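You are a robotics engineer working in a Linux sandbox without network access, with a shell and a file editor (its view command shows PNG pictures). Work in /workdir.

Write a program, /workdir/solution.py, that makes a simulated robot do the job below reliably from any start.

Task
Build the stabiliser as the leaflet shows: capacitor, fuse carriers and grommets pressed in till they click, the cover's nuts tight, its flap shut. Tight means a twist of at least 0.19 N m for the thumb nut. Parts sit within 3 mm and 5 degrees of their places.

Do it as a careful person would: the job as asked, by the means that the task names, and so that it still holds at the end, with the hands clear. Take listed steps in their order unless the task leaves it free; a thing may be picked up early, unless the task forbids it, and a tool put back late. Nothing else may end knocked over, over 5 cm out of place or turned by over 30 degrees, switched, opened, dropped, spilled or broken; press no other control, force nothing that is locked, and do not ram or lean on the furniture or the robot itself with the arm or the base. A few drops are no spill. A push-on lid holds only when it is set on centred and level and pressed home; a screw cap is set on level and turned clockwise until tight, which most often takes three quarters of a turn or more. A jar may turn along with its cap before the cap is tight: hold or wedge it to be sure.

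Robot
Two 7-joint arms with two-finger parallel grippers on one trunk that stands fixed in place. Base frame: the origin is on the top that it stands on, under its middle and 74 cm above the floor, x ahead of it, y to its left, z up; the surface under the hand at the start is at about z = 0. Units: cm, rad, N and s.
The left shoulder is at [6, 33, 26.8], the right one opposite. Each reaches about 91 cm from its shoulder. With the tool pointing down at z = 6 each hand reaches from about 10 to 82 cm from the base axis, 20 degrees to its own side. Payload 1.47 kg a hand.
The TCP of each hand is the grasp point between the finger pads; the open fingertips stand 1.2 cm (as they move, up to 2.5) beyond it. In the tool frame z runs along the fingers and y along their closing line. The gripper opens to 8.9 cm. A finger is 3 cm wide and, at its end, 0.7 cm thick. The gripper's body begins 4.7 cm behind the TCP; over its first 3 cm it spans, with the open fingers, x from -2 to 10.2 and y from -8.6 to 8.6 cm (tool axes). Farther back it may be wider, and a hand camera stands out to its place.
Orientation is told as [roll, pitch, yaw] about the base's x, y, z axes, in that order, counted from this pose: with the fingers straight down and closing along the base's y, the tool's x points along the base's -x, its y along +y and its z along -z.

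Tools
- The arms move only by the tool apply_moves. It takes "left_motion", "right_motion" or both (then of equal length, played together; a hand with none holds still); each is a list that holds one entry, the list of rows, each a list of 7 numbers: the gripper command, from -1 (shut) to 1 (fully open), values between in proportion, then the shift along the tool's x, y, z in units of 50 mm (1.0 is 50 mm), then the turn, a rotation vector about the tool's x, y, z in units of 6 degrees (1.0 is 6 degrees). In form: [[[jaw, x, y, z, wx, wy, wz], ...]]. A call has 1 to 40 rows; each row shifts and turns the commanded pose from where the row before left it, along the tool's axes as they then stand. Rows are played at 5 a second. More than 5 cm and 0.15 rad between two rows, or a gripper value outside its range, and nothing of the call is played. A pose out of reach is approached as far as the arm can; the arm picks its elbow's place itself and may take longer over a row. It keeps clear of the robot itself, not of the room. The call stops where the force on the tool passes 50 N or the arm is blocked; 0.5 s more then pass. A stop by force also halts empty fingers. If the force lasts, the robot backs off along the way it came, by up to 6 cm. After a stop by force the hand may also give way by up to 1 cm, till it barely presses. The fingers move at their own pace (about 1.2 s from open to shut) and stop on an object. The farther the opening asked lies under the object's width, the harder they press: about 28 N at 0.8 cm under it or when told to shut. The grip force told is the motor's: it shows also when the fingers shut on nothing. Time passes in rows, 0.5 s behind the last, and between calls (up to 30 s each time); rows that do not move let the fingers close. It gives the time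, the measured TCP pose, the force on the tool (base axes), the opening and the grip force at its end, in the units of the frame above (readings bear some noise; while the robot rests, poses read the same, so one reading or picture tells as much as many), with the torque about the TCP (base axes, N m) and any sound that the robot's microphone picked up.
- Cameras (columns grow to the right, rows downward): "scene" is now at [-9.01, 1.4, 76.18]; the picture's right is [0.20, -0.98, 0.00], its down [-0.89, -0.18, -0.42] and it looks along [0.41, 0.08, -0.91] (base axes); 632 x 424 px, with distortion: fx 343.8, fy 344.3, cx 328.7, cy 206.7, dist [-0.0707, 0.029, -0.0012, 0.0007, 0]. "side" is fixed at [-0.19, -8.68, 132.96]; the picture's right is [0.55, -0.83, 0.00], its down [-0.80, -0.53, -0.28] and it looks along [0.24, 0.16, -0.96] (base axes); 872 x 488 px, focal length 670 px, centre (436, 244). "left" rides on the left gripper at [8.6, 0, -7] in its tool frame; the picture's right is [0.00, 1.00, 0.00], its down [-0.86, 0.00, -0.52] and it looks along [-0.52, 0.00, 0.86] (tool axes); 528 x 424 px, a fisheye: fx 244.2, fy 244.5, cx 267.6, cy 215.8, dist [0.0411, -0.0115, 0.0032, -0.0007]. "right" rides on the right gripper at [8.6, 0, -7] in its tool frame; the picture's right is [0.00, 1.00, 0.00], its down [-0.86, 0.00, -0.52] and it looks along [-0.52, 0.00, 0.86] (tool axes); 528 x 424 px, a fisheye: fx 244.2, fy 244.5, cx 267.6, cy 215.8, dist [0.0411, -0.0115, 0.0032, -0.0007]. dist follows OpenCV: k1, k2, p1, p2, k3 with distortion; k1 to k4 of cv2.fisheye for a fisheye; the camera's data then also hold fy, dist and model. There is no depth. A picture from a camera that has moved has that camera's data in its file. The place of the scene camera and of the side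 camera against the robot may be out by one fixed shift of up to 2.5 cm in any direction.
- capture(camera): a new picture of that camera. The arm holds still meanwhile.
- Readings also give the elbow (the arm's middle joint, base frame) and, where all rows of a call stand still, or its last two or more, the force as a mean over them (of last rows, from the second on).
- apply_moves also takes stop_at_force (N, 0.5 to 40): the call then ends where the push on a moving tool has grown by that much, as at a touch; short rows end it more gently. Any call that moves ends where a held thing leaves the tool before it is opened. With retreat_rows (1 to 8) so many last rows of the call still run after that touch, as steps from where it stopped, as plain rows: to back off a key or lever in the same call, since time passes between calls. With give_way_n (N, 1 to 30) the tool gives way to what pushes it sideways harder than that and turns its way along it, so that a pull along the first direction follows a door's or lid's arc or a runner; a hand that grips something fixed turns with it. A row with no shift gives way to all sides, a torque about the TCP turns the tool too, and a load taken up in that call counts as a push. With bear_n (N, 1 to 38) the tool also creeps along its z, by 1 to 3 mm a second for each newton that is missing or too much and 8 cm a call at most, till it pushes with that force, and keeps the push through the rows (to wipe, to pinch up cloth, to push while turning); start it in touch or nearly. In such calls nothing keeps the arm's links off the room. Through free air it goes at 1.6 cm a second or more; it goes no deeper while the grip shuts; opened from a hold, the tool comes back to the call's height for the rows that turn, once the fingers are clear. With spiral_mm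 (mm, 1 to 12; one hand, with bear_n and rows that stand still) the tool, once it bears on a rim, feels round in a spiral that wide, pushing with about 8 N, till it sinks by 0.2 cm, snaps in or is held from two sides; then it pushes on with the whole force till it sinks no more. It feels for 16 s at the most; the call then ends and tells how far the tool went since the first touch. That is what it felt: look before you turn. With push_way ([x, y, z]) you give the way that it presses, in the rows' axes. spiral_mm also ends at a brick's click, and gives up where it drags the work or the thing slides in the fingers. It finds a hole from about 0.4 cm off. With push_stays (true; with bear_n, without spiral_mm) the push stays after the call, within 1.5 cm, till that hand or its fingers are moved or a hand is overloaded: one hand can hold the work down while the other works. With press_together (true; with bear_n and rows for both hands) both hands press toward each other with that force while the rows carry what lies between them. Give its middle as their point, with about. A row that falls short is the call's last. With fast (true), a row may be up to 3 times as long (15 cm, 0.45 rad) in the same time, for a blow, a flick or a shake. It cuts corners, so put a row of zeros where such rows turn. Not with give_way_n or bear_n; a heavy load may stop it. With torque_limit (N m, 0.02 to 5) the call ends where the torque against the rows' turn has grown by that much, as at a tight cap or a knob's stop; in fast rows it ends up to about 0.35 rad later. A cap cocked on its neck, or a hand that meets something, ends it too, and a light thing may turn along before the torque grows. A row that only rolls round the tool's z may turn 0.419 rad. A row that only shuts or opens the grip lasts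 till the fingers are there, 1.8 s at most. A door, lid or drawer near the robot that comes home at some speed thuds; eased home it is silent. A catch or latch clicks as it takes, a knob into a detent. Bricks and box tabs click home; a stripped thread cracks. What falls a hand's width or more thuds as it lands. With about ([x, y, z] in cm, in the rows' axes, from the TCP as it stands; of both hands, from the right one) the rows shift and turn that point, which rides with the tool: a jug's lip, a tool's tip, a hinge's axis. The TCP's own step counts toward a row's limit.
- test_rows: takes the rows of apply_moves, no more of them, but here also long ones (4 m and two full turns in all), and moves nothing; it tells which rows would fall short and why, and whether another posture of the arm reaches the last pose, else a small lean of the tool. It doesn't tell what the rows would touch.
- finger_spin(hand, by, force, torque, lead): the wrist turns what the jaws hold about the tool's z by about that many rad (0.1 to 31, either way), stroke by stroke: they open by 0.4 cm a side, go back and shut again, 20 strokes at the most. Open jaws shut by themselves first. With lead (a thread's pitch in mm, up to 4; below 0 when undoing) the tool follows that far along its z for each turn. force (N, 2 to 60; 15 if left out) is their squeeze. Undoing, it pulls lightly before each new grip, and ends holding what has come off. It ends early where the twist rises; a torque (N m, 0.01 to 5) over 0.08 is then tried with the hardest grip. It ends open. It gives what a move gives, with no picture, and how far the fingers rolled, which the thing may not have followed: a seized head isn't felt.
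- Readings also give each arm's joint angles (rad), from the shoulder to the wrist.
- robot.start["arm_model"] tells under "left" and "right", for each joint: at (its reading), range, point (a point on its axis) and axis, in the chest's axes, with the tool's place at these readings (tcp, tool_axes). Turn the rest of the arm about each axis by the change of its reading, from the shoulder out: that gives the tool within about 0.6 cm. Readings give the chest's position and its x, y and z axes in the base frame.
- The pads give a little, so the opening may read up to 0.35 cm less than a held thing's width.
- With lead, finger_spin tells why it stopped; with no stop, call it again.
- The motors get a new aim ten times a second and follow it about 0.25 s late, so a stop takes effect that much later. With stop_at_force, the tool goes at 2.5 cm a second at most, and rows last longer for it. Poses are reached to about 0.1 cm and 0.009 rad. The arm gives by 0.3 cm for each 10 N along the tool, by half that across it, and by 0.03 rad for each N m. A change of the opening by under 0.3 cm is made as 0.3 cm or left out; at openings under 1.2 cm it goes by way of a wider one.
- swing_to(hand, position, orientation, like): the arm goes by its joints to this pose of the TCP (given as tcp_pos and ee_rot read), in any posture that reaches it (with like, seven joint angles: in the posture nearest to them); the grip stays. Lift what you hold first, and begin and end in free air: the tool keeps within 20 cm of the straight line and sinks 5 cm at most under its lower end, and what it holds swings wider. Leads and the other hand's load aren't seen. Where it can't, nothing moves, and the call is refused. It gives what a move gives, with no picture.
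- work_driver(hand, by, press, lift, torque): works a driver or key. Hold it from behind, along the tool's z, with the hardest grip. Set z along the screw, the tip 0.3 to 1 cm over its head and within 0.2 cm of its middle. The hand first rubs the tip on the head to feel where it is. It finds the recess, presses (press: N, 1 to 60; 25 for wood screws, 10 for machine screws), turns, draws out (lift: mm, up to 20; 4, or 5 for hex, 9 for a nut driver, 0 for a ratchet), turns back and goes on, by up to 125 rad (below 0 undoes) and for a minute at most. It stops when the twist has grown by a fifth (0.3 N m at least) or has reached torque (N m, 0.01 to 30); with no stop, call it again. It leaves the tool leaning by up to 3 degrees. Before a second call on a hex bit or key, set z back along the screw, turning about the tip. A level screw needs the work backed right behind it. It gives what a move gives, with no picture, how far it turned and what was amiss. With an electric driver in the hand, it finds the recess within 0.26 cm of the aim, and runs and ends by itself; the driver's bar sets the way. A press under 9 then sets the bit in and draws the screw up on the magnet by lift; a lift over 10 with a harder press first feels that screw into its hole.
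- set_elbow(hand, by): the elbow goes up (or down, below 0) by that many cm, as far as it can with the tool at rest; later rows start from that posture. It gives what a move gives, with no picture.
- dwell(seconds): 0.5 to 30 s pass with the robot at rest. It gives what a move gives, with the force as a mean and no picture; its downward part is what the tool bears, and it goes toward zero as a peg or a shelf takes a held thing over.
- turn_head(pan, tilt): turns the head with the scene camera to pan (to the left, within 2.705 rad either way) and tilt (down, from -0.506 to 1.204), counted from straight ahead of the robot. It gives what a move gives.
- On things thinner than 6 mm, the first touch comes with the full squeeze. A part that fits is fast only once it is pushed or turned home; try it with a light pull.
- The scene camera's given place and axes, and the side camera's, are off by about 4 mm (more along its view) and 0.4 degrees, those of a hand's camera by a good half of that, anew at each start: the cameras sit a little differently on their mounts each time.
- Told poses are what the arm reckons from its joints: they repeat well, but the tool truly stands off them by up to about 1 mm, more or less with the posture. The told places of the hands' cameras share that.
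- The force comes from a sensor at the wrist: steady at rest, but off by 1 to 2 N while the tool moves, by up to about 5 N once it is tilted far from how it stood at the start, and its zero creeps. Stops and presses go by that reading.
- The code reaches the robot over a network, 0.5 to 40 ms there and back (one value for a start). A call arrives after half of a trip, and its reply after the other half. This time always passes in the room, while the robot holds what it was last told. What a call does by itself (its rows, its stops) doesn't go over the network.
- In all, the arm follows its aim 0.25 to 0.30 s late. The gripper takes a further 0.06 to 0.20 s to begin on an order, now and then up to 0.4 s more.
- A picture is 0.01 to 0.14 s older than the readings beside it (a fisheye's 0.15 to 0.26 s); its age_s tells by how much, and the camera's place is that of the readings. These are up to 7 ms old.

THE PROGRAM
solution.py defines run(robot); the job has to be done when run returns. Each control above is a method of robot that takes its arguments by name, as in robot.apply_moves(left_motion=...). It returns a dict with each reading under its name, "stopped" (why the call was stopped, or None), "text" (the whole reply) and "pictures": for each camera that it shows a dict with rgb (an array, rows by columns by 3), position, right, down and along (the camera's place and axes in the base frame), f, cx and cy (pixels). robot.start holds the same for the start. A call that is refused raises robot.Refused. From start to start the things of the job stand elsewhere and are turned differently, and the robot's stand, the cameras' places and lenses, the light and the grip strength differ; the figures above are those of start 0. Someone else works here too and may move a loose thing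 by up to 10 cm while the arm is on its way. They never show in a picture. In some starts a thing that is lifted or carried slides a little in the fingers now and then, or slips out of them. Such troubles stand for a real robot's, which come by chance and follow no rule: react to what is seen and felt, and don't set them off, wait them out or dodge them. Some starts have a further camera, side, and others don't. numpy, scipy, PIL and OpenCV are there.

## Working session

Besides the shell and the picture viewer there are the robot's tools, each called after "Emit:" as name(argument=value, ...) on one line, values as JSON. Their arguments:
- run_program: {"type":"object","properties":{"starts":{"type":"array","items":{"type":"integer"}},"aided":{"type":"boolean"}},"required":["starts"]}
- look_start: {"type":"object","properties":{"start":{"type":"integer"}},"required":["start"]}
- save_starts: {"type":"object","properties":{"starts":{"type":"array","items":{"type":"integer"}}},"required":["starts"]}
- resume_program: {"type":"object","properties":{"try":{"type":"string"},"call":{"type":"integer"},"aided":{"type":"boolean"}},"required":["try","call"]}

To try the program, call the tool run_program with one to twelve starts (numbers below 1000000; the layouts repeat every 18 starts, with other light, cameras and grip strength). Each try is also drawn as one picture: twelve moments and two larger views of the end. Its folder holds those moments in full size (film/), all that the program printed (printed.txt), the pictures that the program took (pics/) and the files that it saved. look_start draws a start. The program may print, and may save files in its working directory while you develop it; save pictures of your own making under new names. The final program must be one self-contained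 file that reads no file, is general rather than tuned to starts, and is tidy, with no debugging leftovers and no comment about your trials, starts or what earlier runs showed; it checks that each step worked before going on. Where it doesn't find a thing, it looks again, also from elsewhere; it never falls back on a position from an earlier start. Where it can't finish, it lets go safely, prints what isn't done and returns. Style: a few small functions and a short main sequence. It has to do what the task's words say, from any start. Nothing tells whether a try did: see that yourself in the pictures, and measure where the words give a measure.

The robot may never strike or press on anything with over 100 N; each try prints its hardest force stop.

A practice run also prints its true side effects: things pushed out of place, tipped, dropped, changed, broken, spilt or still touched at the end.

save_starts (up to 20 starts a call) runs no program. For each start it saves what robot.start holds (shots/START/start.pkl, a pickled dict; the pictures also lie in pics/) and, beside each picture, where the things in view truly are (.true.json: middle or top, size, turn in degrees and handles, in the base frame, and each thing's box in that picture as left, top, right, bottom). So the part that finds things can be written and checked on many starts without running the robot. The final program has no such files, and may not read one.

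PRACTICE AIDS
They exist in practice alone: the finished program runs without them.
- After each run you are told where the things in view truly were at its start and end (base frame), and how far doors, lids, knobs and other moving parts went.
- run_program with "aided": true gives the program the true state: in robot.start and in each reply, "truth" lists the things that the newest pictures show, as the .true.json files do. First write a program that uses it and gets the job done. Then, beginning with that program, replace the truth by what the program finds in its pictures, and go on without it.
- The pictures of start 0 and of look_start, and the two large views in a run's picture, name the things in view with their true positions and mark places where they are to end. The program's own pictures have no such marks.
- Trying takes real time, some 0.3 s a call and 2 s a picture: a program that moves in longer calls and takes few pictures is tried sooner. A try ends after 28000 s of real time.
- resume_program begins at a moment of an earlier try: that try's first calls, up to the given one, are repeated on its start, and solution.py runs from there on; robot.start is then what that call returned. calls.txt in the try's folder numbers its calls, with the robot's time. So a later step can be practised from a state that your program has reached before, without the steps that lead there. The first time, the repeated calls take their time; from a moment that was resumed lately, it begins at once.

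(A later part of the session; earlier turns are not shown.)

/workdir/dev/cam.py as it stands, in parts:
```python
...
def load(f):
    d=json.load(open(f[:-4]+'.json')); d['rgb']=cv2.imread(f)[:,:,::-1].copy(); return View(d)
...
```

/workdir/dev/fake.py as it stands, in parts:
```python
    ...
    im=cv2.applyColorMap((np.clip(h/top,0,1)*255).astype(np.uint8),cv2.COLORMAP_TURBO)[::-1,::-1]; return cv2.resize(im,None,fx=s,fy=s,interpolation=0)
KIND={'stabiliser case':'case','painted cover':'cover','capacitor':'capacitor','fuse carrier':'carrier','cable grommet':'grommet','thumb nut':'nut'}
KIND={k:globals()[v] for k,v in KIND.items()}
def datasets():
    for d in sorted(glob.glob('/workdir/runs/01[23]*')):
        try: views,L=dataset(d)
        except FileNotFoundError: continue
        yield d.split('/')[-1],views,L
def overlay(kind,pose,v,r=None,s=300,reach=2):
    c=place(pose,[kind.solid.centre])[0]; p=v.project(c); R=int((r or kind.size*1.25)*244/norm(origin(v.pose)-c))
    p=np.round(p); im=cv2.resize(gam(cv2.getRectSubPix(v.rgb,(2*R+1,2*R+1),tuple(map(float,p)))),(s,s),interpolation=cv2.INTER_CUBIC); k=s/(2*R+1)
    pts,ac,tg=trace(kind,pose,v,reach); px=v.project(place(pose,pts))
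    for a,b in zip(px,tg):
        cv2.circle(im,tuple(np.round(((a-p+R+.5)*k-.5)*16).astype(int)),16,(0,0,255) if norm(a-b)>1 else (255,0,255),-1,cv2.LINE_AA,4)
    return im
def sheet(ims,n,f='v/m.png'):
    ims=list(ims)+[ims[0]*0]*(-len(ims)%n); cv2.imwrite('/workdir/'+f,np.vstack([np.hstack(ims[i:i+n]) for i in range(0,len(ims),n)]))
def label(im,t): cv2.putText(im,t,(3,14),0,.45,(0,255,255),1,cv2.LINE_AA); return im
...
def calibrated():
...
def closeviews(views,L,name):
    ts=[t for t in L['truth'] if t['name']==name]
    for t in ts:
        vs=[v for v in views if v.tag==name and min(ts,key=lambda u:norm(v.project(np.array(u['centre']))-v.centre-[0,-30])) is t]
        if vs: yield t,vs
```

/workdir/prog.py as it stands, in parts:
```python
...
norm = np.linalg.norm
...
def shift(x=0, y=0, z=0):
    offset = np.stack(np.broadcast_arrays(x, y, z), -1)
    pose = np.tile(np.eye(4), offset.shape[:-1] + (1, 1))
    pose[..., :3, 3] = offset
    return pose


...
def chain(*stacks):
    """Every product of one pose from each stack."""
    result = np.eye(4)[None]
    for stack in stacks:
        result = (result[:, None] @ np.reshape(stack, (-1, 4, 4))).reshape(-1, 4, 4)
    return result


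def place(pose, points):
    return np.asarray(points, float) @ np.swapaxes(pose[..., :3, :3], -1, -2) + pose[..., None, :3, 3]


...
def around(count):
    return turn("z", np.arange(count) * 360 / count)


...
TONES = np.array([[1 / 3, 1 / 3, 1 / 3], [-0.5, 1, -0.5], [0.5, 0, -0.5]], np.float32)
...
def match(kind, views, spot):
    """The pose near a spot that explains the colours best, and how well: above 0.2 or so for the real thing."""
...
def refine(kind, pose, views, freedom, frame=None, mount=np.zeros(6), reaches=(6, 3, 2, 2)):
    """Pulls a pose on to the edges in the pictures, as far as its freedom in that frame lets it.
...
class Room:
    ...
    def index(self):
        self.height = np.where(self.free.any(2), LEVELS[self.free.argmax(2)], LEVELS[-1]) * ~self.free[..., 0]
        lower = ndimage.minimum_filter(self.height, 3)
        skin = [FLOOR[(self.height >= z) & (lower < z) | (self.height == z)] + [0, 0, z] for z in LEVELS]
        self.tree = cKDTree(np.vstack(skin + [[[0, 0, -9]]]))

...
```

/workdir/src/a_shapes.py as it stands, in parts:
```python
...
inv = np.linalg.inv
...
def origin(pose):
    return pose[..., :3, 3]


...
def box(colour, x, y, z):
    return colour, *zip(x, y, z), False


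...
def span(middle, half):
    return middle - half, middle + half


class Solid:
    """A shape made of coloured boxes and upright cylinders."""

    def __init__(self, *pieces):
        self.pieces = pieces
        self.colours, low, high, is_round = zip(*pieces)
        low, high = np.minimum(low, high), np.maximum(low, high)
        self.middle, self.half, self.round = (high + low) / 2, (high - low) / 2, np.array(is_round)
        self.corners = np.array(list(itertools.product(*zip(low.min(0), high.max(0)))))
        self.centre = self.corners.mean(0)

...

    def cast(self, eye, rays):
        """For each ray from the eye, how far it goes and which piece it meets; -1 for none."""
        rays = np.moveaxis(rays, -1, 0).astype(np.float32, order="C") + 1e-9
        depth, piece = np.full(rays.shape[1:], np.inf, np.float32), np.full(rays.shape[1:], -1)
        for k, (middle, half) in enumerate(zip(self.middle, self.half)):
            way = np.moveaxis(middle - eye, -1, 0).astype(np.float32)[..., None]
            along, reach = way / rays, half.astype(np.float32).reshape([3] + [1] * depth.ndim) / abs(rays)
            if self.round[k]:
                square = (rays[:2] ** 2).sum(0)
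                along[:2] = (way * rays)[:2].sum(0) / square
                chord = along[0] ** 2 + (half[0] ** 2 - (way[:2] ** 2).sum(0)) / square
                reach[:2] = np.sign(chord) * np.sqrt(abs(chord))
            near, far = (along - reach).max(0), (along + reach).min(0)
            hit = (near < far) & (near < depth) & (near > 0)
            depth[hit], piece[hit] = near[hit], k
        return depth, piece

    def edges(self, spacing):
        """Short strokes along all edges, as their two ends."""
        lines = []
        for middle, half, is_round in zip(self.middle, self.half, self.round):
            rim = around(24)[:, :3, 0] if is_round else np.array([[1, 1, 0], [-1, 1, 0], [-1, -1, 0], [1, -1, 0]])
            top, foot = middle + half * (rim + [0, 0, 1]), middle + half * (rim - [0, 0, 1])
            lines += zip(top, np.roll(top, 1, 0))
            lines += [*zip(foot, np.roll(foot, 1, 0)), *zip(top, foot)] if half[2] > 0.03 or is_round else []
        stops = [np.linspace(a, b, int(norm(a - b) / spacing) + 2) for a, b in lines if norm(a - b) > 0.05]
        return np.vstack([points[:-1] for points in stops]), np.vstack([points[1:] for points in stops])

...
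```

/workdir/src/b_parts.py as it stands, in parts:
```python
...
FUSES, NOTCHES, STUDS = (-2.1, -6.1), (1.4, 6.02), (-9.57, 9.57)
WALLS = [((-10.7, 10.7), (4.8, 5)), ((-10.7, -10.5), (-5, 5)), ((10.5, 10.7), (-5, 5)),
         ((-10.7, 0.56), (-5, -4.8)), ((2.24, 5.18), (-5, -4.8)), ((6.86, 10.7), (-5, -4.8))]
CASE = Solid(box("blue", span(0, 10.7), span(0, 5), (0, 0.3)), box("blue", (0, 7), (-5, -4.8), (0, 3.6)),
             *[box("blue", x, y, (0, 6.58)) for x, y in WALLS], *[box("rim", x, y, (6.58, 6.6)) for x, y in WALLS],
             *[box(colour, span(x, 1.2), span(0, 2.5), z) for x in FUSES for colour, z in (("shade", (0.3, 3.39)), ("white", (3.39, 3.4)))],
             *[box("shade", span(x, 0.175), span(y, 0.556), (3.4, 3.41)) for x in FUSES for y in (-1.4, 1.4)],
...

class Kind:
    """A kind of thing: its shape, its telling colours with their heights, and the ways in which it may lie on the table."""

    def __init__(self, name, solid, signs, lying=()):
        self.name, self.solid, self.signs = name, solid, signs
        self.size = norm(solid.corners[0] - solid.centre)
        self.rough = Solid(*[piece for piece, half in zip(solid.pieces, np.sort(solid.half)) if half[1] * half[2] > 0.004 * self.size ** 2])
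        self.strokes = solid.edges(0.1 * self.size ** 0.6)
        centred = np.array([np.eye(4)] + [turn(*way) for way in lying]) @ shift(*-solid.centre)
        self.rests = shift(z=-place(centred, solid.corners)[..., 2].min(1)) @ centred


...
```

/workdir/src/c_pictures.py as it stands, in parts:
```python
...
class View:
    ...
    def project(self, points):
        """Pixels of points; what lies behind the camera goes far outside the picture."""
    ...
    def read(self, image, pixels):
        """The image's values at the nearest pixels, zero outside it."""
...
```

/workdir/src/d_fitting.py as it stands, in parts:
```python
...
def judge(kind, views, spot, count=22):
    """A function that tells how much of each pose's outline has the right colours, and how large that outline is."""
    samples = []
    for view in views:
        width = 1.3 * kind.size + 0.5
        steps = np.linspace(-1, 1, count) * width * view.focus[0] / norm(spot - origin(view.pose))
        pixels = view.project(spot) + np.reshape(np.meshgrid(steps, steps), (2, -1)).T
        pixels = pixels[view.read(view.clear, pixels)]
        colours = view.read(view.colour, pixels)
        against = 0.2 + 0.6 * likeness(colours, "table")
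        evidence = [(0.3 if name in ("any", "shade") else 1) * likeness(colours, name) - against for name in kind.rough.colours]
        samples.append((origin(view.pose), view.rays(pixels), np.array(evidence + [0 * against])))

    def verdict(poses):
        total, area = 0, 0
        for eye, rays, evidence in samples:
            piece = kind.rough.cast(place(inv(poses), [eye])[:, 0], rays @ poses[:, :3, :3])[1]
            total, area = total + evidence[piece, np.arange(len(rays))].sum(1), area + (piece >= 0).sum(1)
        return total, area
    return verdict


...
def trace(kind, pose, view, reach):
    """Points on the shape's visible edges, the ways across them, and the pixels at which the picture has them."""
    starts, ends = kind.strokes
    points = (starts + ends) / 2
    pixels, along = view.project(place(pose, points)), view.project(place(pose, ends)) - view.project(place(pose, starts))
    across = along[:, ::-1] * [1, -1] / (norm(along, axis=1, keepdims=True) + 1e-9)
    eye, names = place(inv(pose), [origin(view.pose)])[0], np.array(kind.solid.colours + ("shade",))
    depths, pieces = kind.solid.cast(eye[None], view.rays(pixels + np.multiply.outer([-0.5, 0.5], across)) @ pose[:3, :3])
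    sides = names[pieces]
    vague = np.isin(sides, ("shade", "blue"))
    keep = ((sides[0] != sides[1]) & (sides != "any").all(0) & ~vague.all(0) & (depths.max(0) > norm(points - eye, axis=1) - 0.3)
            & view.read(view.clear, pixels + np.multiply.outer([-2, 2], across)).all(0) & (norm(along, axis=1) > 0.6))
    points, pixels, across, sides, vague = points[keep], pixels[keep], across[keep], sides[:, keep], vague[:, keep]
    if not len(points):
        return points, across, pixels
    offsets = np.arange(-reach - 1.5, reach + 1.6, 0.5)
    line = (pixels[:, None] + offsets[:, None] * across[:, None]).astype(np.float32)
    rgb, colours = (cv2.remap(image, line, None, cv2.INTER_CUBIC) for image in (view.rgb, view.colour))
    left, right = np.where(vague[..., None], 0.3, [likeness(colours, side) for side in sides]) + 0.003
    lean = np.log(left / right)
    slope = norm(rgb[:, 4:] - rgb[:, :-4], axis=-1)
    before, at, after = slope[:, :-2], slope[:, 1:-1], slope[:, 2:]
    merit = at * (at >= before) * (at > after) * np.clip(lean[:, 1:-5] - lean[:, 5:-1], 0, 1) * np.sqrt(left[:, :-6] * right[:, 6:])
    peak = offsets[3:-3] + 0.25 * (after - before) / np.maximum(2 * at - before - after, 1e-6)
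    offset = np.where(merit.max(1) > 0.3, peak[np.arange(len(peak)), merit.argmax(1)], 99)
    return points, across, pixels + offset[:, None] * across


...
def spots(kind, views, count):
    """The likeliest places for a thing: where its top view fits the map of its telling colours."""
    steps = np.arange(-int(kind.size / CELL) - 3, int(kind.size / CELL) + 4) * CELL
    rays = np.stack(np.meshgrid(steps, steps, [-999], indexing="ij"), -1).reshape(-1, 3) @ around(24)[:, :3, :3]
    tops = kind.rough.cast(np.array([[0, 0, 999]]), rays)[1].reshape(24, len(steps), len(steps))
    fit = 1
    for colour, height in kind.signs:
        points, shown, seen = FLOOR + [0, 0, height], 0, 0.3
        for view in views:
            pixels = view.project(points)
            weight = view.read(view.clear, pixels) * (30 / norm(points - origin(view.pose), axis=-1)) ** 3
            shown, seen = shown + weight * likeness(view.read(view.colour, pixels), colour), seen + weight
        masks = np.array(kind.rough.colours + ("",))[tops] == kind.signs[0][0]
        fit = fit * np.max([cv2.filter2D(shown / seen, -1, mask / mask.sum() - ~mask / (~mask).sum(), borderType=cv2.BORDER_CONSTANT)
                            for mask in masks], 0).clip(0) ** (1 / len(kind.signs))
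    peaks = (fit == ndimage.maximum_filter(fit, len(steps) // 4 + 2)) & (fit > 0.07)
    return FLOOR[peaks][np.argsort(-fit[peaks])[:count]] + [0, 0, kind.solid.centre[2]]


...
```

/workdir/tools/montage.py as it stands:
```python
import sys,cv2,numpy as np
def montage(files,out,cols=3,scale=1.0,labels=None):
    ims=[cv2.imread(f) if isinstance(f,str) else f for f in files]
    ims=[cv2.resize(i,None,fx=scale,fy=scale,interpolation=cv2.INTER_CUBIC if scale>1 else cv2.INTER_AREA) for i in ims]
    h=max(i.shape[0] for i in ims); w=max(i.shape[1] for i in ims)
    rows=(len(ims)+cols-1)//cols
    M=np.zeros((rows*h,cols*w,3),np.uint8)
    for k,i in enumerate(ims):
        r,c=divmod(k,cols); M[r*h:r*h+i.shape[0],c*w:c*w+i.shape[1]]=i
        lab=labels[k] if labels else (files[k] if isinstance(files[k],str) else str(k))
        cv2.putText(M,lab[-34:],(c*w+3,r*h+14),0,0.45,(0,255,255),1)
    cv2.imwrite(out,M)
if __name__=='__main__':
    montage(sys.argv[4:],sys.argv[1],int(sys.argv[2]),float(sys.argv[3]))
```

View /workdir/v/m.png

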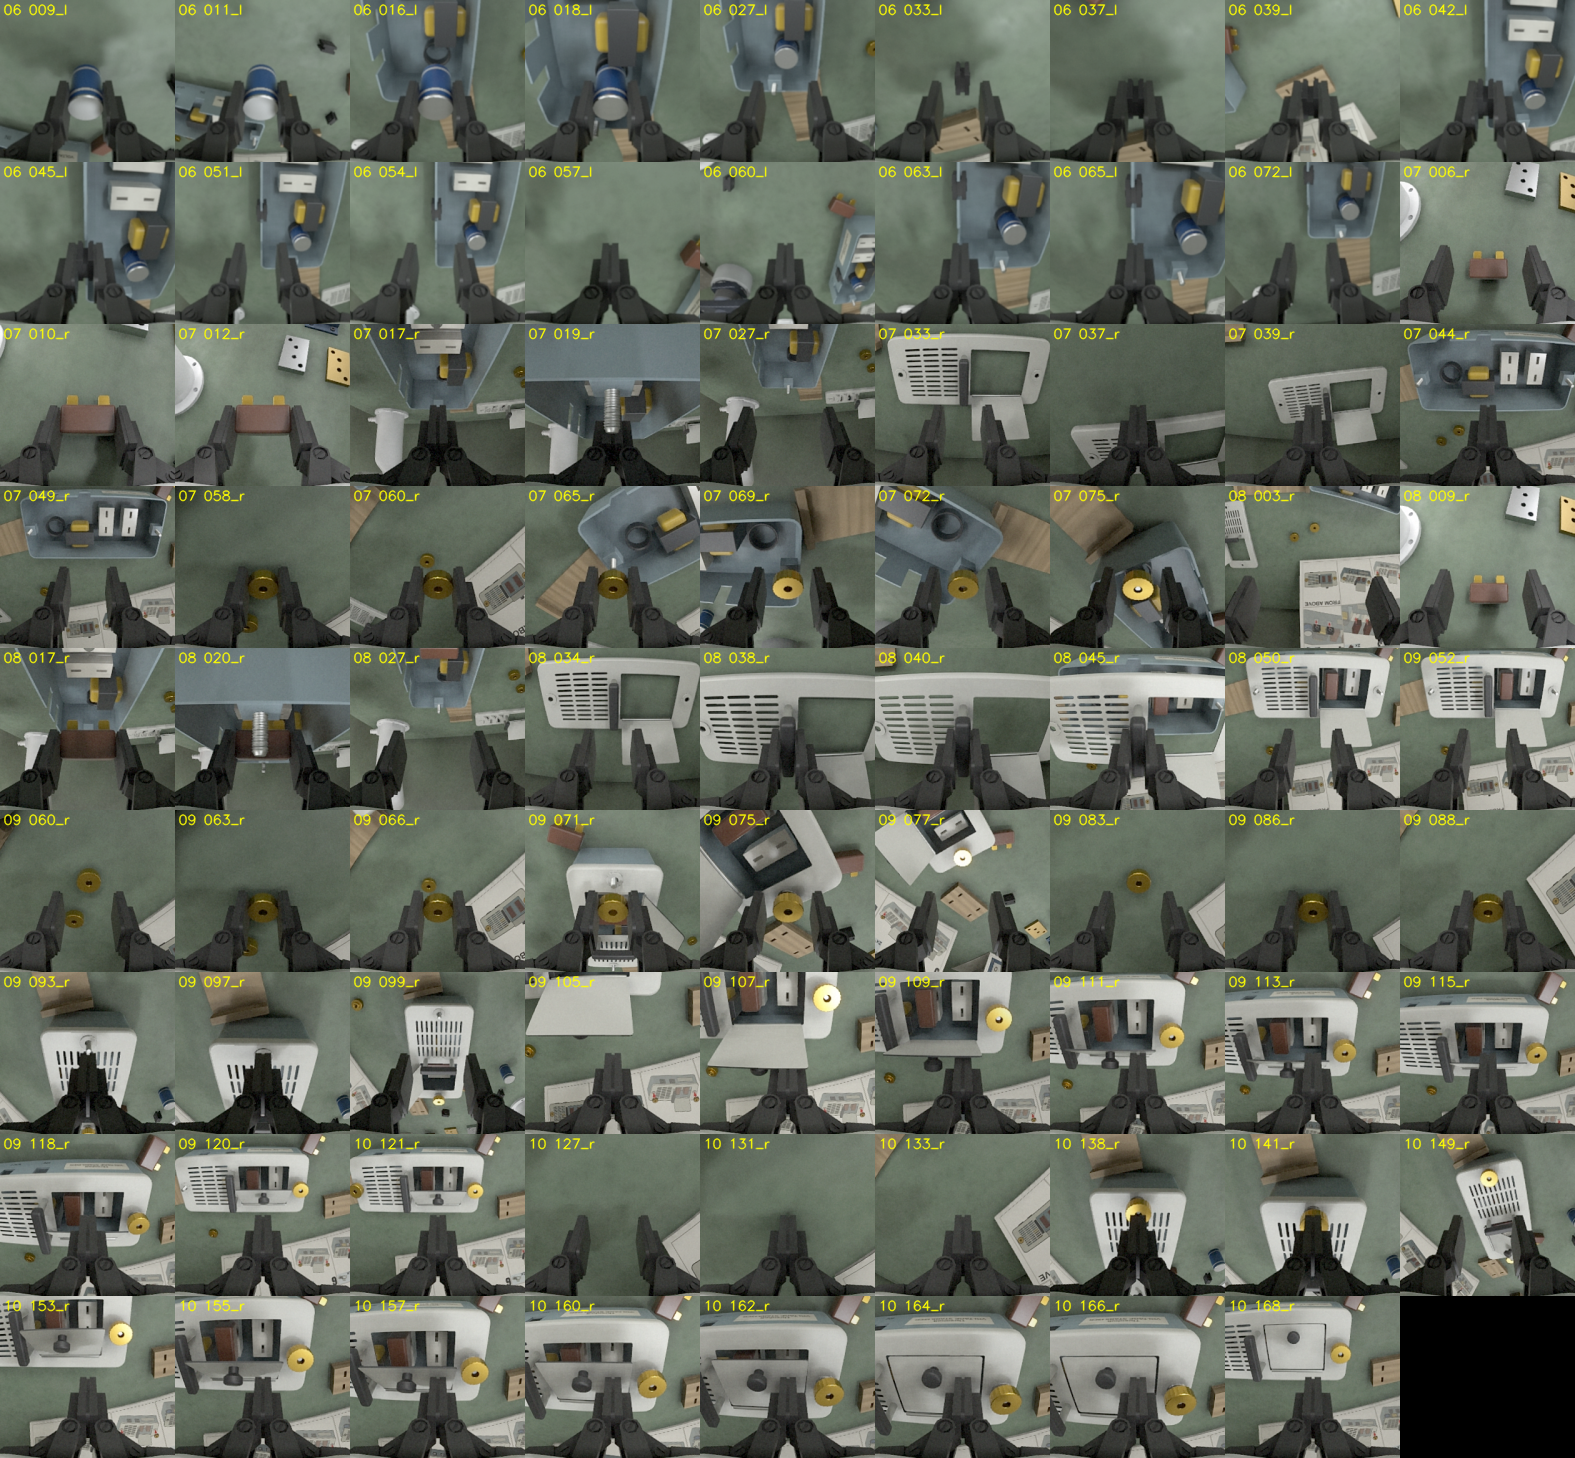

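```bash
cd /workdir && cat > /tmp/a.py <<'E'
from fake import *
FLAT=np.array([1,1,.01,.001,.001,.3])
def level(kind,pose):
    rest=kind.rests[np.argmax(kind.rests[:,2,:3]**2@np.ones(3)*0+[max((r@S)[2,:3]@pose[2,:3] for S in around(24)) for r in kind.rests])]
    return rest
ims=[]
for name in sys.argv[1:]:
  kind=KIND[name]; E=[];Q=[]
  for d,views,L in calibrated():
    for t,vs in closeviews(views,L,name):
        if len(vs)<2 or (t['tilt'] not in(0,90,180)) or (kind is cover and t['tilt']): continue
        sp=np.array(t['centre'])+[.4,-.3,0]; cs=[]
        for v in vs[:2]:
            pose,q=match(kind,[v],sp)
            c=place(pose,[kind.solid.centre])[0]
            cand=chain(shift(*c[:2]),around(360),kind.rests); pose=cand[np.argmax(np.einsum('nij,ij->n',cand[:,:3,:3],pose[:3,:3]))]
            p2,share,_=refine(kind,pose,[v],FLAT); cs.append(p2); Q.append((q,share,np.degrees(np.arccos(p2[2,2]))-t['tilt']))
            if len(ims)<14*(sys.argv.index(name)) and v is vs[len(ims)%2]: ims+=[label(overlay(kind,p2,v,s=200),f'{d[-2:]} {np.degrees(np.arccos(p2[2,2])):.0f}')]
        a,b=[place(p,[kind.solid.centre])[0] for p in cs]; ya=[np.degrees(np.arctan2(p[1,1],p[0,1])) for p in cs]
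        E.append([norm((a-b)[:2]),norm(((a+b)/2-t['centre'])[:2]),abs((ya[0]-ya[1]+90)%180-90)])
  E=np.array(E);Q=np.array(Q); print(name,len(E),'between views',np.percentile(E[:,0],[50,90,100]),'truth',np.percentile(E[:,1],[50,90,100]),'yaw',np.percentile(E[:,2],[50,90,100]),'q',np.percentile(Q[:,0],[0,10,50]),'share',np.percentile(Q[:,1],[0,10,50]),'wrong rest',(abs(Q[:,2])>30).sum())
sheet(ims,7)
E
tools/py /tmp/a.py 'fuse carrier' capacitor 'cable grommet' 'thumb nut'
```

```text
fuse carrier 24 between views [0.16 0.46 0.54] truth [0.1  0.19 0.44] yaw [ 1.15  5.86 81.34] q [-0.05  0.09  0.31] share [0.32 0.48 0.57] wrong rest 2
capacitor 13 between views [0.14 0.39 0.49] truth [0.08 0.19 0.2 ] yaw [31.41 79.87 82.41] q [0.1  0.23 0.35] share [0.63 0.73 0.8 ] wrong rest 0
cable grommet 24 between views [0.15 0.24 0.48] truth [0.09 0.19 0.32] yaw [ 0.59  3.35 38.82] q [0.19 0.22 0.33] share [0.4  0.6  0.77] wrong rest 31
thumb nut 25 between views [0.23 0.53 0.71] truth [0.12 0.27 0.55] yaw [49.24 85.36 89.16] q [-0.05  0.24  0.35] share [0.27 0.38 0.66] wrong rest 24
```

View /workdir/v/m.png

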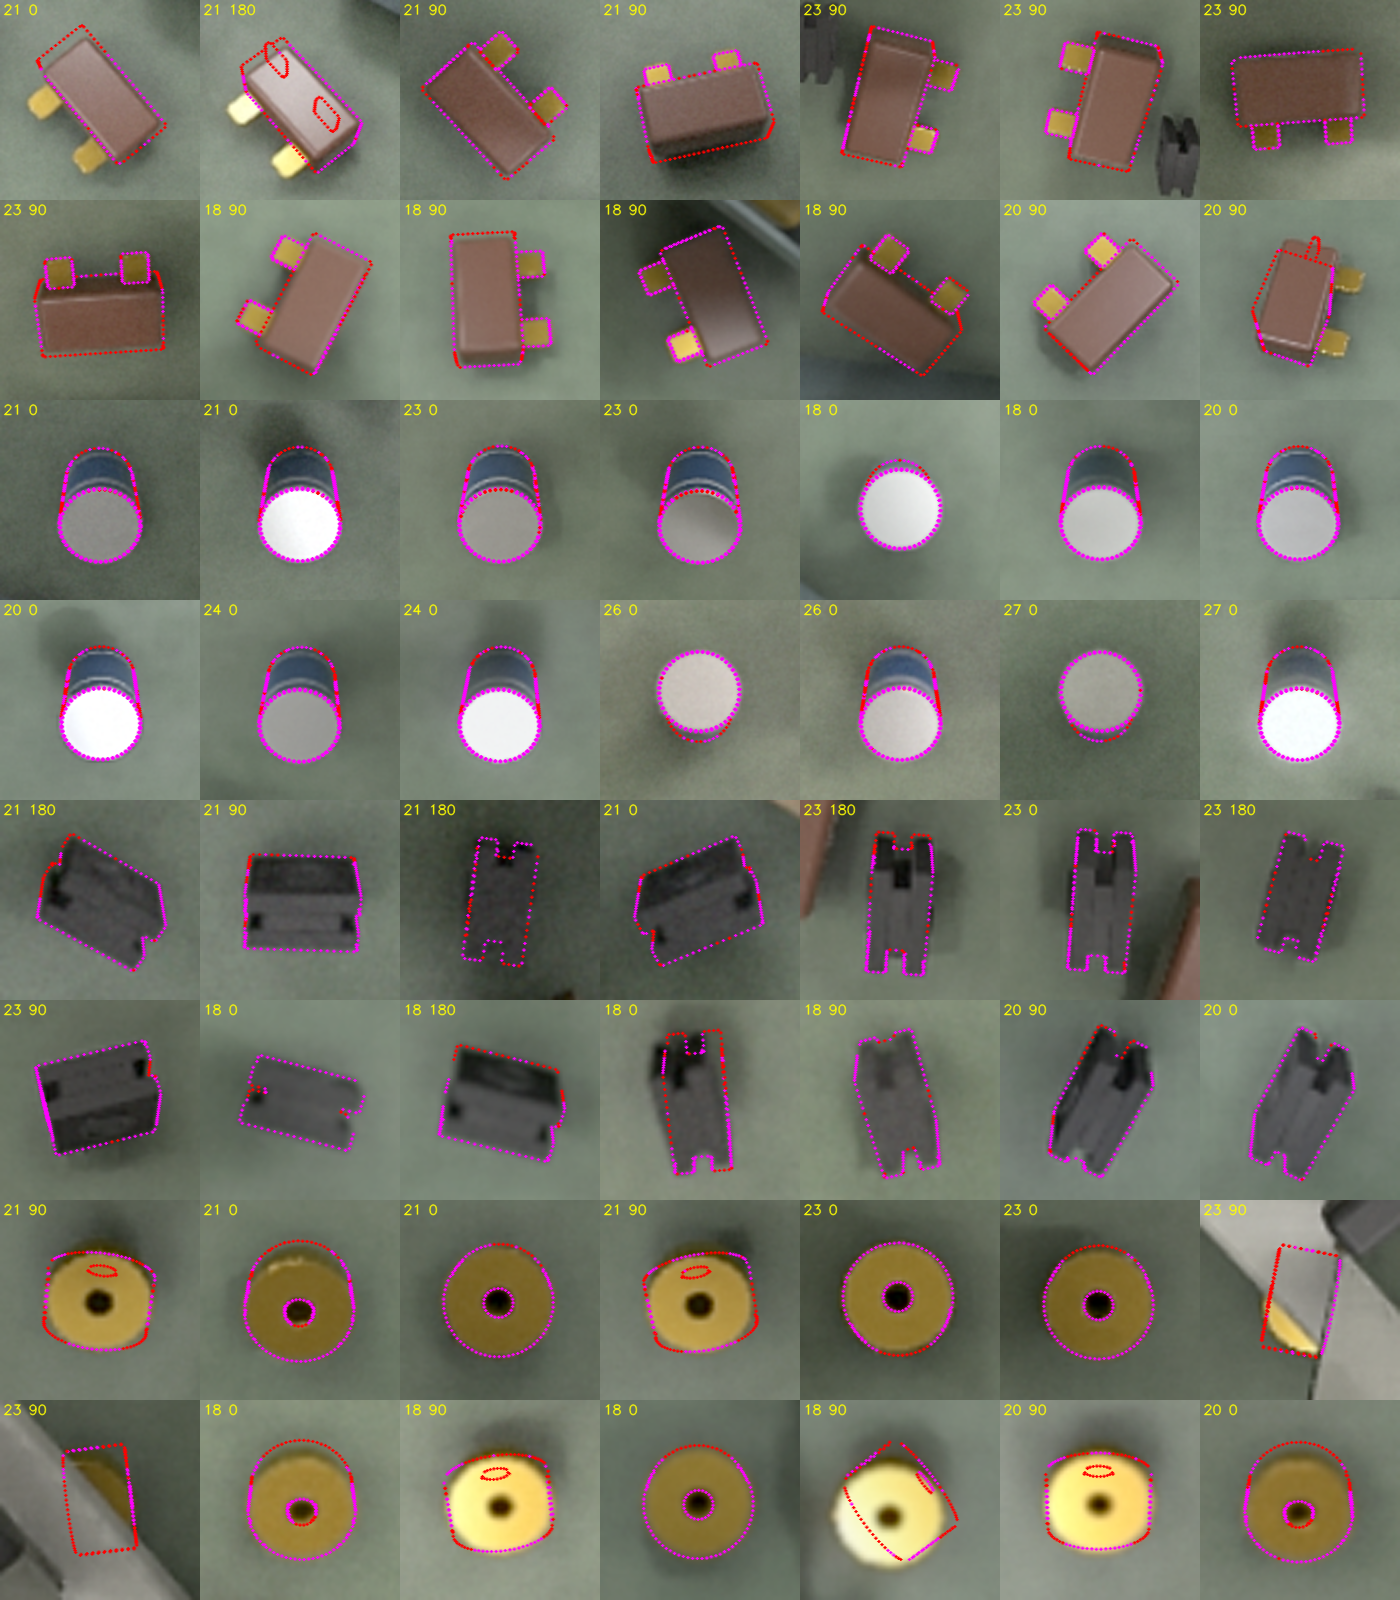

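```bash
cd /workdir && python - <<'E'
s=open('src/a_shapes.py').read()
i=s.index('    def cast(self'); j=s.index('    def edges(self')
s=s[:i]+'''    def cast(self, poses, eye, rays):
        """How far each ray from the eye goes, and which paint it meets: see paints."""
        eye = place(inv(poses), [eye]).astype(np.float32)
        rays = (rays @ poses[..., :3, :3]).astype(np.float32) + 1e-9
        ways = np.moveaxis(rays, -1, 0).copy()
        depth, piece = np.full(ways.shape[1:], 1e4, np.float32), np.full(ways.shape[1:], -1)
        for k, (middle, half) in enumerate(zip(np.float32(self.middle), np.float32(self.half))):
            offset = np.moveaxis(middle - eye, -1, 0)
            along, reach = offset / ways, (half / abs(ways.T)).T
            if self.round[k]:
                square = (ways[:2] ** 2).sum(0)
                along[:2] = (offset * ways)[:2].sum(0) / square
                chord = along[0] ** 2 + (half[0] ** 2 - (offset[:2] ** 2).sum(0)) / square
                reach[:2] = np.sign(chord) * np.sqrt(abs(chord))
            near, far = (along - reach).max(0), (along + reach).min(0)
            hit = (near < far) & (near < depth) & (near > 0)
            depth[hit], piece[hit] = near[hit], k
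        normal = (eye + depth[..., None] * rays - self.middle[piece]) / self.half[piece]
        flat = abs(normal) >= abs(normal).max(-1, keepdims=True)
        flat[..., :2] |= self.round[piece][..., None] & (abs(normal[..., 2:]) < 0.99)
        flat[..., 2] &= ~flat[..., 0]
        upward = (normal * flat * poses[..., None, 2, :3]).sum(-1) > 0.5
        return depth, np.where(piece < 0, -1, 2 * piece + ~upward)

'''+s[j:]
s=s.replace('''        self.colours, low, high, is_round = zip(*pieces)
''','''        colours, low, high, is_round = zip(*pieces)
        self.paints = np.array([name for colour in colours for name in (colour.split()[0], colour.split()[-1])] + ["shade"])
''').replace('''    """A shape made of coloured boxes and upright cylinders."""''','''    """A shape made of boxes and upright cylinders. Of two colours named, the first is for faces that look up."""''')
open('src/a_shapes.py','w').write(s)
s=open('src/b_parts.py').read()
s=s.replace('''*[box("blue", x, y, (0, 6.58)) for x, y in WALLS], *[box("rim", x, y, (6.58, 6.6)) for x, y in WALLS],''','''*[box("rim blue", x, y, (0, 6.6)) for x, y in WALLS],''')
s=s.replace('''*[box(colour, span(x, 1.2), span(0, 2.5), z) for x in FUSES for colour, z in (("shade", (0.3, 3.39)), ("white", (3.39, 3.4)))],''','''*[box("white shade", span(x, 1.2), span(0, 2.5), (0.3, 3.4)) for x in FUSES],''')
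i=s.index('COVER ='); j=s.index('class Kind')
t=s[i:j].replace('"white"','"white grey"').replace('"black"','"black soot"').replace('"brown"','"brown umber"').replace('"brass"','"brass olive"').replace('"navy"','"navy teal"')
t=t.replace('box("black soot", span(0, 0.82), span(0, 0.2), (0.38, 2.4)))','box("soot", span(0, 0.82), span(0, 0.2), (0.38, 2.38)), box("black soot", span(0, 0.82), span(0, 0.2), (2.38, 2.4)))')
s=s[:i]+t+s[j:]
open('src/b_parts.py','w').write(s)
s=open('src/d_fitting.py').read()
s=s.replace('''for name in kind.rough.colours]
        samples.append((origin(view.pose), view.rays(pixels), np.array(evidence + [0 * against])))''','''for name in kind.rough.paints[:-1]]
        samples.append((origin(view.pose), view.rays(pixels), np.array(evidence + [0 * against])))''')
s=s.replace('''piece = kind.rough.cast(place(inv(poses), [eye])[:, 0], rays @ poses[:, :3, :3])[1]
            total, area = total + evidence[piece, np.arange(len(rays))].sum(1), area + (piece >= 0).sum(1)''','''paint = kind.rough.cast(poses, eye, rays)[1]
            total, area = total + evidence[paint, np.arange(len(rays))].sum(1), area + (paint >= 0).sum(1)''')
s=s.replace('''    eye, names = place(inv(pose), [origin(view.pose)])[0], np.array(kind.solid.colours + ("shade",))
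    depths, pieces = kind.solid.cast(eye[None], view.rays(pixels + np.multiply.outer([-0.5, 0.5], across)) @ pose[:3, :3])
    sides = names[pieces]
''','''    depths, paints = kind.solid.cast(pose[None], origin(view.pose), view.rays(pixels + np.multiply.outer([-0.5, 0.5], across)))
    sides = kind.solid.paints[paints]
''').replace('norm(points - eye, axis=1)','norm(place(pose, points) - origin(view.pose), axis=1)')
s=s.replace('''    rays = np.stack(np.meshgrid(steps, steps, [-999], indexing="ij"), -1).reshape(-1, 3) @ around(24)[:, :3, :3]
    tops = kind.rough.cast(np.array([[0, 0, 999]]), rays)[1].reshape(24, len(steps), len(steps))
''','''    rays = np.stack(np.meshgrid(steps, steps, [-200], indexing="ij"), -1).reshape(-1, 3)
    tops = kind.rough.paints[kind.rough.cast(around(24), [0, 0, 200], rays)[1]].reshape(24, len(steps), len(steps))
''').replace('masks = np.array(kind.rough.colours + ("",))[tops] == kind.signs[0][0]','masks = tops == kind.signs[0][0]')
open('src/d_fitting.py','w').write(s)
s=open('src/c_pictures.py').read()
s=s.replace('''           "any":''','''           "soot": ((-1.2, -0.12, -0.02), (0.4, 0.05, 0.05)), "umber": ((-0.9, -0.14, 0.13), (0.45, 0.07, 0.1)),
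           "olive": ((-0.6, 0.15, 0.3), (0.5, 0.12, 0.2)), "teal": ((-0.45, -0.12, -0.17), (0.4, 0.05, 0.11)), "grey": ((0, -0.1, 0), (0.45, 0.05, 0.04)),
           "any":''')
open('src/c_pictures.py','w').write(s)
E
cat > /tmp/a.py <<'E'
from fake import *
import collections
FLAT=np.array([1,1,.01,.001,.001,.3]); LOOSE=np.array([1,1,.5,.1,.1,.3])
acc=collections.defaultdict(list); good={}
for d,views,L in calibrated():
  for name,kind in KIND.items():
    for t,vs in closeviews(views,L,name):
        if kind is not cover and t['tilt'] not in(0,90,180): continue
        if kind is nut and any(norm(np.subtract(u['centre'],t['centre'])[:2])<8 for u in L['truth'] if u['name']=='painted cover'): continue
        rests=kind.rests; kind.rests=rests[[{0:0,90:1,180:2}.get(t['tilt'],0)]]
        pose,q=match(kind,vs,np.array(t['centre'])); c=place(pose,[kind.solid.centre])[0]
        if kind is not cover:
            cand=chain(shift(*c[:2]),around(360),kind.rests); pose=cand[np.argmax(np.einsum('nij,ij->n',cand[:,:3,:3],pose[:3,:3]))]
        kind.rests=rests
        P,share,_=refine(kind,pose,vs,LOOSE if kind is cover else FLAT); good[d,name,tuple(t['centre'])]=P
        for v in vs:
            p=v.project(c); R=int(kind.size*1.2*244/norm(origin(v.pose)-c)); st=1 if R<60 else 2
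            px=np.stack(np.meshgrid(np.arange(-R,R,st),np.arange(-R,R,st)),-1)+p.round()
            k=kind.solid.cast(P,origin(v.pose),v.rays(px.reshape(-1,2)))[1].reshape(px.shape[:2]); col=np.where(k<0,'none',kind.solid.paints[k])
            for cn in set(kind.solid.paints):
                m=ndimage.binary_erosion(col==cn,iterations=1)&v.read(v.clear,px)
                if m.sum()>3: acc[kind.name,cn].append(v.read(v.colour,px)[m][np.random.randint(m.sum(),size=60)])
pickle.dump(good,open('/tmp/good.pkl','wb')); pickle.dump(dict(acc),open('/tmp/acc.pkl','wb'))
for k,a in sorted(acc.items()):
    a=np.vstack(a); print(k[0],k[1],len(a)//60,*[np.percentile(a[:,i],[3,16,50,84,97]) for i in range(3)])
E
tools/py /tmp/a.py
```

```text
capacitor steel 26 [0.23 0.39 0.64 1.01 1.26] [-0.17 -0.15 -0.14 -0.13 -0.12] [-0.09 -0.06 -0.02 -0.01  0.01]
capacitor teal 26 [-0.85 -0.64 -0.41 -0.12  0.05] [-0.17 -0.15 -0.12 -0.06 -0.03] [-0.38 -0.28 -0.14 -0.06 -0.02]
case any 78 [-1.3  -0.77 -0.29  0.04  0.33] [-0.17 -0.16 -0.13  0.06  0.21] [-0.12 -0.09 -0.04  0.34  0.54]
case blue 78 [-1.2  -0.74 -0.25  0.09  0.29] [-0.14 -0.12 -0.1  -0.08 -0.05] [-0.15 -0.13 -0.12 -0.09 -0.05]
case shade 76 [-0.57 -0.4  -0.2   0.01  0.21] [-0.14 -0.13 -0.11 -0.09 -0.08] [-0.1  -0.09 -0.03  0.    0.02]
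case white 78 [0.63 0.74 0.85 0.94 1.13] [-0.16 -0.14 -0.14 -0.12 -0.12] [-0.04 -0.01  0.    0.01  0.02]
cover any 26 [-0.32 -0.01  0.49  0.93  1.05] [-0.15 -0.14 -0.12 -0.07 -0.04] [-0.02 -0.01 -0.    0.03  0.05]
cover black 26 [-0.6  -0.49 -0.25  0.01  0.14] [-0.17 -0.17 -0.16 -0.14 -0.12] [-0.04 -0.04 -0.03 -0.02 -0.  ]
cover shade 13 [-1.65 -1.4  -0.75 -0.17  0.53] [-0.15 -0.13 -0.11 -0.06  0.01] [-0.01  0.    0.03  0.07  0.13]
cover soot 12 [-0.85 -0.7  -0.33  0.16  0.75] [-0.16 -0.14 -0.13 -0.11 -0.1 ] [-0.03 -0.02 -0.    0.02  0.06]
cover white 26 [0.52 0.72 0.85 0.98 1.06] [-0.15 -0.14 -0.14 -0.13 -0.12] [-0.02 -0.01 -0.01 -0.    0.  ]
fuse carrier brass 48 [-0.71 -0.42 -0.1   0.41  0.85] [-0.03  0.09  0.18  0.25  0.28] [0.12 0.36 0.53 0.62 0.67]
fuse carrier brown 48 [-0.67 -0.44 -0.24  0.1   0.5 ] [-0.27 -0.26 -0.24 -0.19 -0.11] [0.02 0.11 0.21 0.29 0.33]
fuse carrier olive 2 [-1.38 -1.12 -0.7  -0.16  0.24] [-0.21 -0.2  -0.16  0.16  0.21] [0.02 0.05 0.31 0.72 0.8 ]
fuse carrier umber 39 [-1.14 -0.97 -0.69 -0.39 -0.16] [-0.22 -0.17 -0.11 -0.04  0.01] [-0.    0.07  0.18  0.27  0.4 ]
grommet black 48 [-0.96 -0.73 -0.6  -0.52 -0.41] [-0.17 -0.16 -0.15 -0.12 -0.07] [-0.03 -0.03 -0.02 -0.01 -0.  ]
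grommet soot 47 [-1.79 -1.46 -1.08 -0.75 -0.53] [-0.16 -0.14 -0.1  -0.05 -0.02] [-0.04 -0.02 -0.01  0.01  0.03]
thumb nut brass 43 [-0.44 -0.33 -0.11  0.56  0.98] [0.01 0.16 0.23 0.27 0.3 ] [0.09 0.44 0.6  0.66 0.68]
thumb nut olive 36 [-0.93 -0.76 -0.48 -0.23 -0.01] [-0.02  0.01  0.1   0.23  0.3 ] [0.   0.08 0.25 0.5  0.63]
thumb nut shade 43 [-1.93 -1.58 -1.14 -0.41  0.2 ] [-0.15  0.03  0.2   0.28  0.34] [0.15 0.44 0.6  0.71 0.81]
```

```bash
cd /workdir && cat > /tmp/b.py <<'E'
from fake import *
acc=pickle.load(open('/tmp/acc.pkl','rb'))
for k in [('thumb nut','brass'),('fuse carrier','brass'),('fuse carrier','brown'),('thumb nut','olive'),('fuse carrier','umber')]:
    a=np.vstack(acc[k]); print(k)
    for lo in np.arange(-1.2,1.2,.3):
        m=(a[:,0]>=lo)&(a[:,0]<lo+.3)
        if m.sum()>15: print(f'   {lo:.1f}',m.sum(),np.percentile(a[m,1],[10,50,90]),np.percentile(a[m,2],[10,50,90]))
for d,views,L in list(datasets())[:13]:
    for s in('left','right'):
        t=np.array([v.table@TONES.T for v in views if v.side==s]); print(d,s[0],t.mean(0),t.std(0),np.percentile(t[:,0],[0,100]))
E
tools/py /tmp/b.py
```

```text
('thumb nut', 'brass')
   -0.6 474 [0.18 0.27 0.3 ] [0.51 0.65 0.69]
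   -0.3 1120 [0.15 0.24 0.28] [0.48 0.63 0.66]
   0.0 348 [0.15 0.23 0.26] [0.48 0.6  0.63]
   0.3 238 [0.14 0.22 0.25] [0.42 0.54 0.59]
   0.6 259 [0.12 0.19 0.24] [0.31 0.45 0.56]
   0.9 85 [-0.01  0.05  0.21] [0.09 0.17 0.41]
('fuse carrier', 'brass')
   -1.2 22 [-0.02  0.3   0.33] [0.45 0.68 0.73]
   -0.9 144 [0.1  0.22 0.3 ] [0.4  0.59 0.69]
   -0.6 671 [0.09 0.22 0.27] [0.42 0.6  0.66]
   -0.3 847 [0.05 0.17 0.24] [0.36 0.53 0.62]
   0.0 609 [0.09 0.19 0.24] [0.36 0.54 0.6 ]
   0.3 233 [0.1  0.17 0.25] [0.28 0.5  0.58]
   0.6 282 [-0.    0.14  0.19] [0.12 0.33 0.48]
   0.9 72 [-0.09  0.01  0.03] [0.04 0.12 0.16]
('fuse carrier', 'brown')
   -0.9 161 [-0.25 -0.23 -0.18] [0.2  0.27 0.33]
   -0.6 988 [-0.27 -0.25 -0.18] [0.19 0.28 0.33]
   -0.3 1110 [-0.26 -0.24 -0.19] [0.15 0.2  0.27]
   0.0 339 [-0.23 -0.22 -0.19] [0.06 0.12 0.16]
   0.3 264 [-0.21 -0.19 -0.16] [0.01 0.03 0.07]
('thumb nut', 'olive')
   -1.2 99 [0.12 0.23 0.3 ] [0.26 0.45 0.57]
   -0.9 641 [0.03 0.15 0.29] [0.13 0.34 0.57]
   -0.6 917 [0.   0.08 0.21] [0.08 0.23 0.49]
   -0.3 440 [-0.01  0.01  0.22] [-0.    0.07  0.57]
   0.0 37 [0.15 0.21 0.24] [0.48 0.52 0.62]
   0.3 22 [0.1  0.16 0.18] [0.28 0.48 0.52]
('fuse carrier', 'umber')
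   -1.2 514 [-0.16 -0.08 -0.03] [0.09 0.19 0.33]
   -0.9 964 [-0.19 -0.12 -0.03] [0.06 0.2  0.33]
   -0.6 648 [-0.19 -0.11 -0.04] [0.02 0.13 0.24]
   -0.3 149 [-0.23 -0.1  -0.02] [-0.01  0.14  0.3 ]
   0.0 22 [-0.13 -0.01  0.08] [-0.07  0.11  0.32]
012_start21 l [4.44 0.15 0.03] [0.11 0.01 0.  ] [4.21 4.65]
012_start21 r [4.2  0.16 0.05] [0.17 0.01 0.  ] [3.86 4.43]
012_start23 l [4.47 0.17 0.07] [0.08 0.01 0.  ] [4.35 4.61]
012_start23 r [4.31 0.16 0.05] [0.15 0.01 0.  ] [4.04 4.55]
013_start18 l [4.45 0.17 0.03] [0.12 0.01 0.  ] [4.23 4.65]
013_start18 r [4.49 0.16 0.06] [0.19 0.01 0.01] [4.08 4.82]
013_start20 l [4.59 0.14 0.  ] [0.08 0.01 0.  ] [4.47 4.73]
013_start20 r [4.4  0.13 0.04] [0.17 0.01 0.01] [4.06 4.67]
013_start24 l [4.52 0.15 0.02] [0.09 0.01 0.  ] [4.38 4.69]
013_start24 r [4.35 0.16 0.03] [0.17 0.01 0.01] [4.02 4.6 ]
013_start26 l [4.55 0.16 0.06] [0.09 0.   0.  ] [4.42 4.78]
013_start26 r [4.41 0.15 0.07] [0.17 0.01 0.  ] [4.06 4.6 ]
013_start27 l [4.49 0.17 0.04] [0.08 0.01 0.  ] [4.33 4.62]
013_start27 r [4.28 0.16 0.06] [0.15 0.01 0.  ] [4.02 4.49]
013_start28 l [4.53 0.15 0.01] [0.11 0.01 0.  ] [4.39 4.69]
013_start28 r [4.25 0.17 0.01] [0.1  0.01 0.  ] [4.04 4.43]
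013_start30 l [4.36 0.17 0.07] [0.12 0.01 0.  ] [4.18 4.63]
013_start30 r [4.31 0.16 0.13] [0.13 0.01 0.  ] [4.03 4.56]
013_start31 l [4.55 0.14 0.06] [0.09 0.01 0.  ] [4.4 4.7]
013_start31 r [4.41 0.14 0.09] [0.14 0.01 0.  ] [4.14 4.6 ]
013_start32 l [4.38 0.14 0.06] [0.11 0.01 0.  ] [4.23 4.58]
013_start32 r [4.26 0.17 0.05] [0.19 0.01 0.  ] [3.94 4.55]
013_start33 l [4.53 0.17 0.06] [0.09 0.01 0.  ] [4.37 4.74]
013_start33 r [4.37 0.16 0.07] [0.13 0.01 0.01] [4.06 4.51]
013_start35 l [4.34 0.15 0.08] [0.07 0.01 0.  ] [4.25 4.45]
013_start35 r [4.18 0.18 0.07] [0.2  0.01 0.01] [3.92 4.5 ]
```

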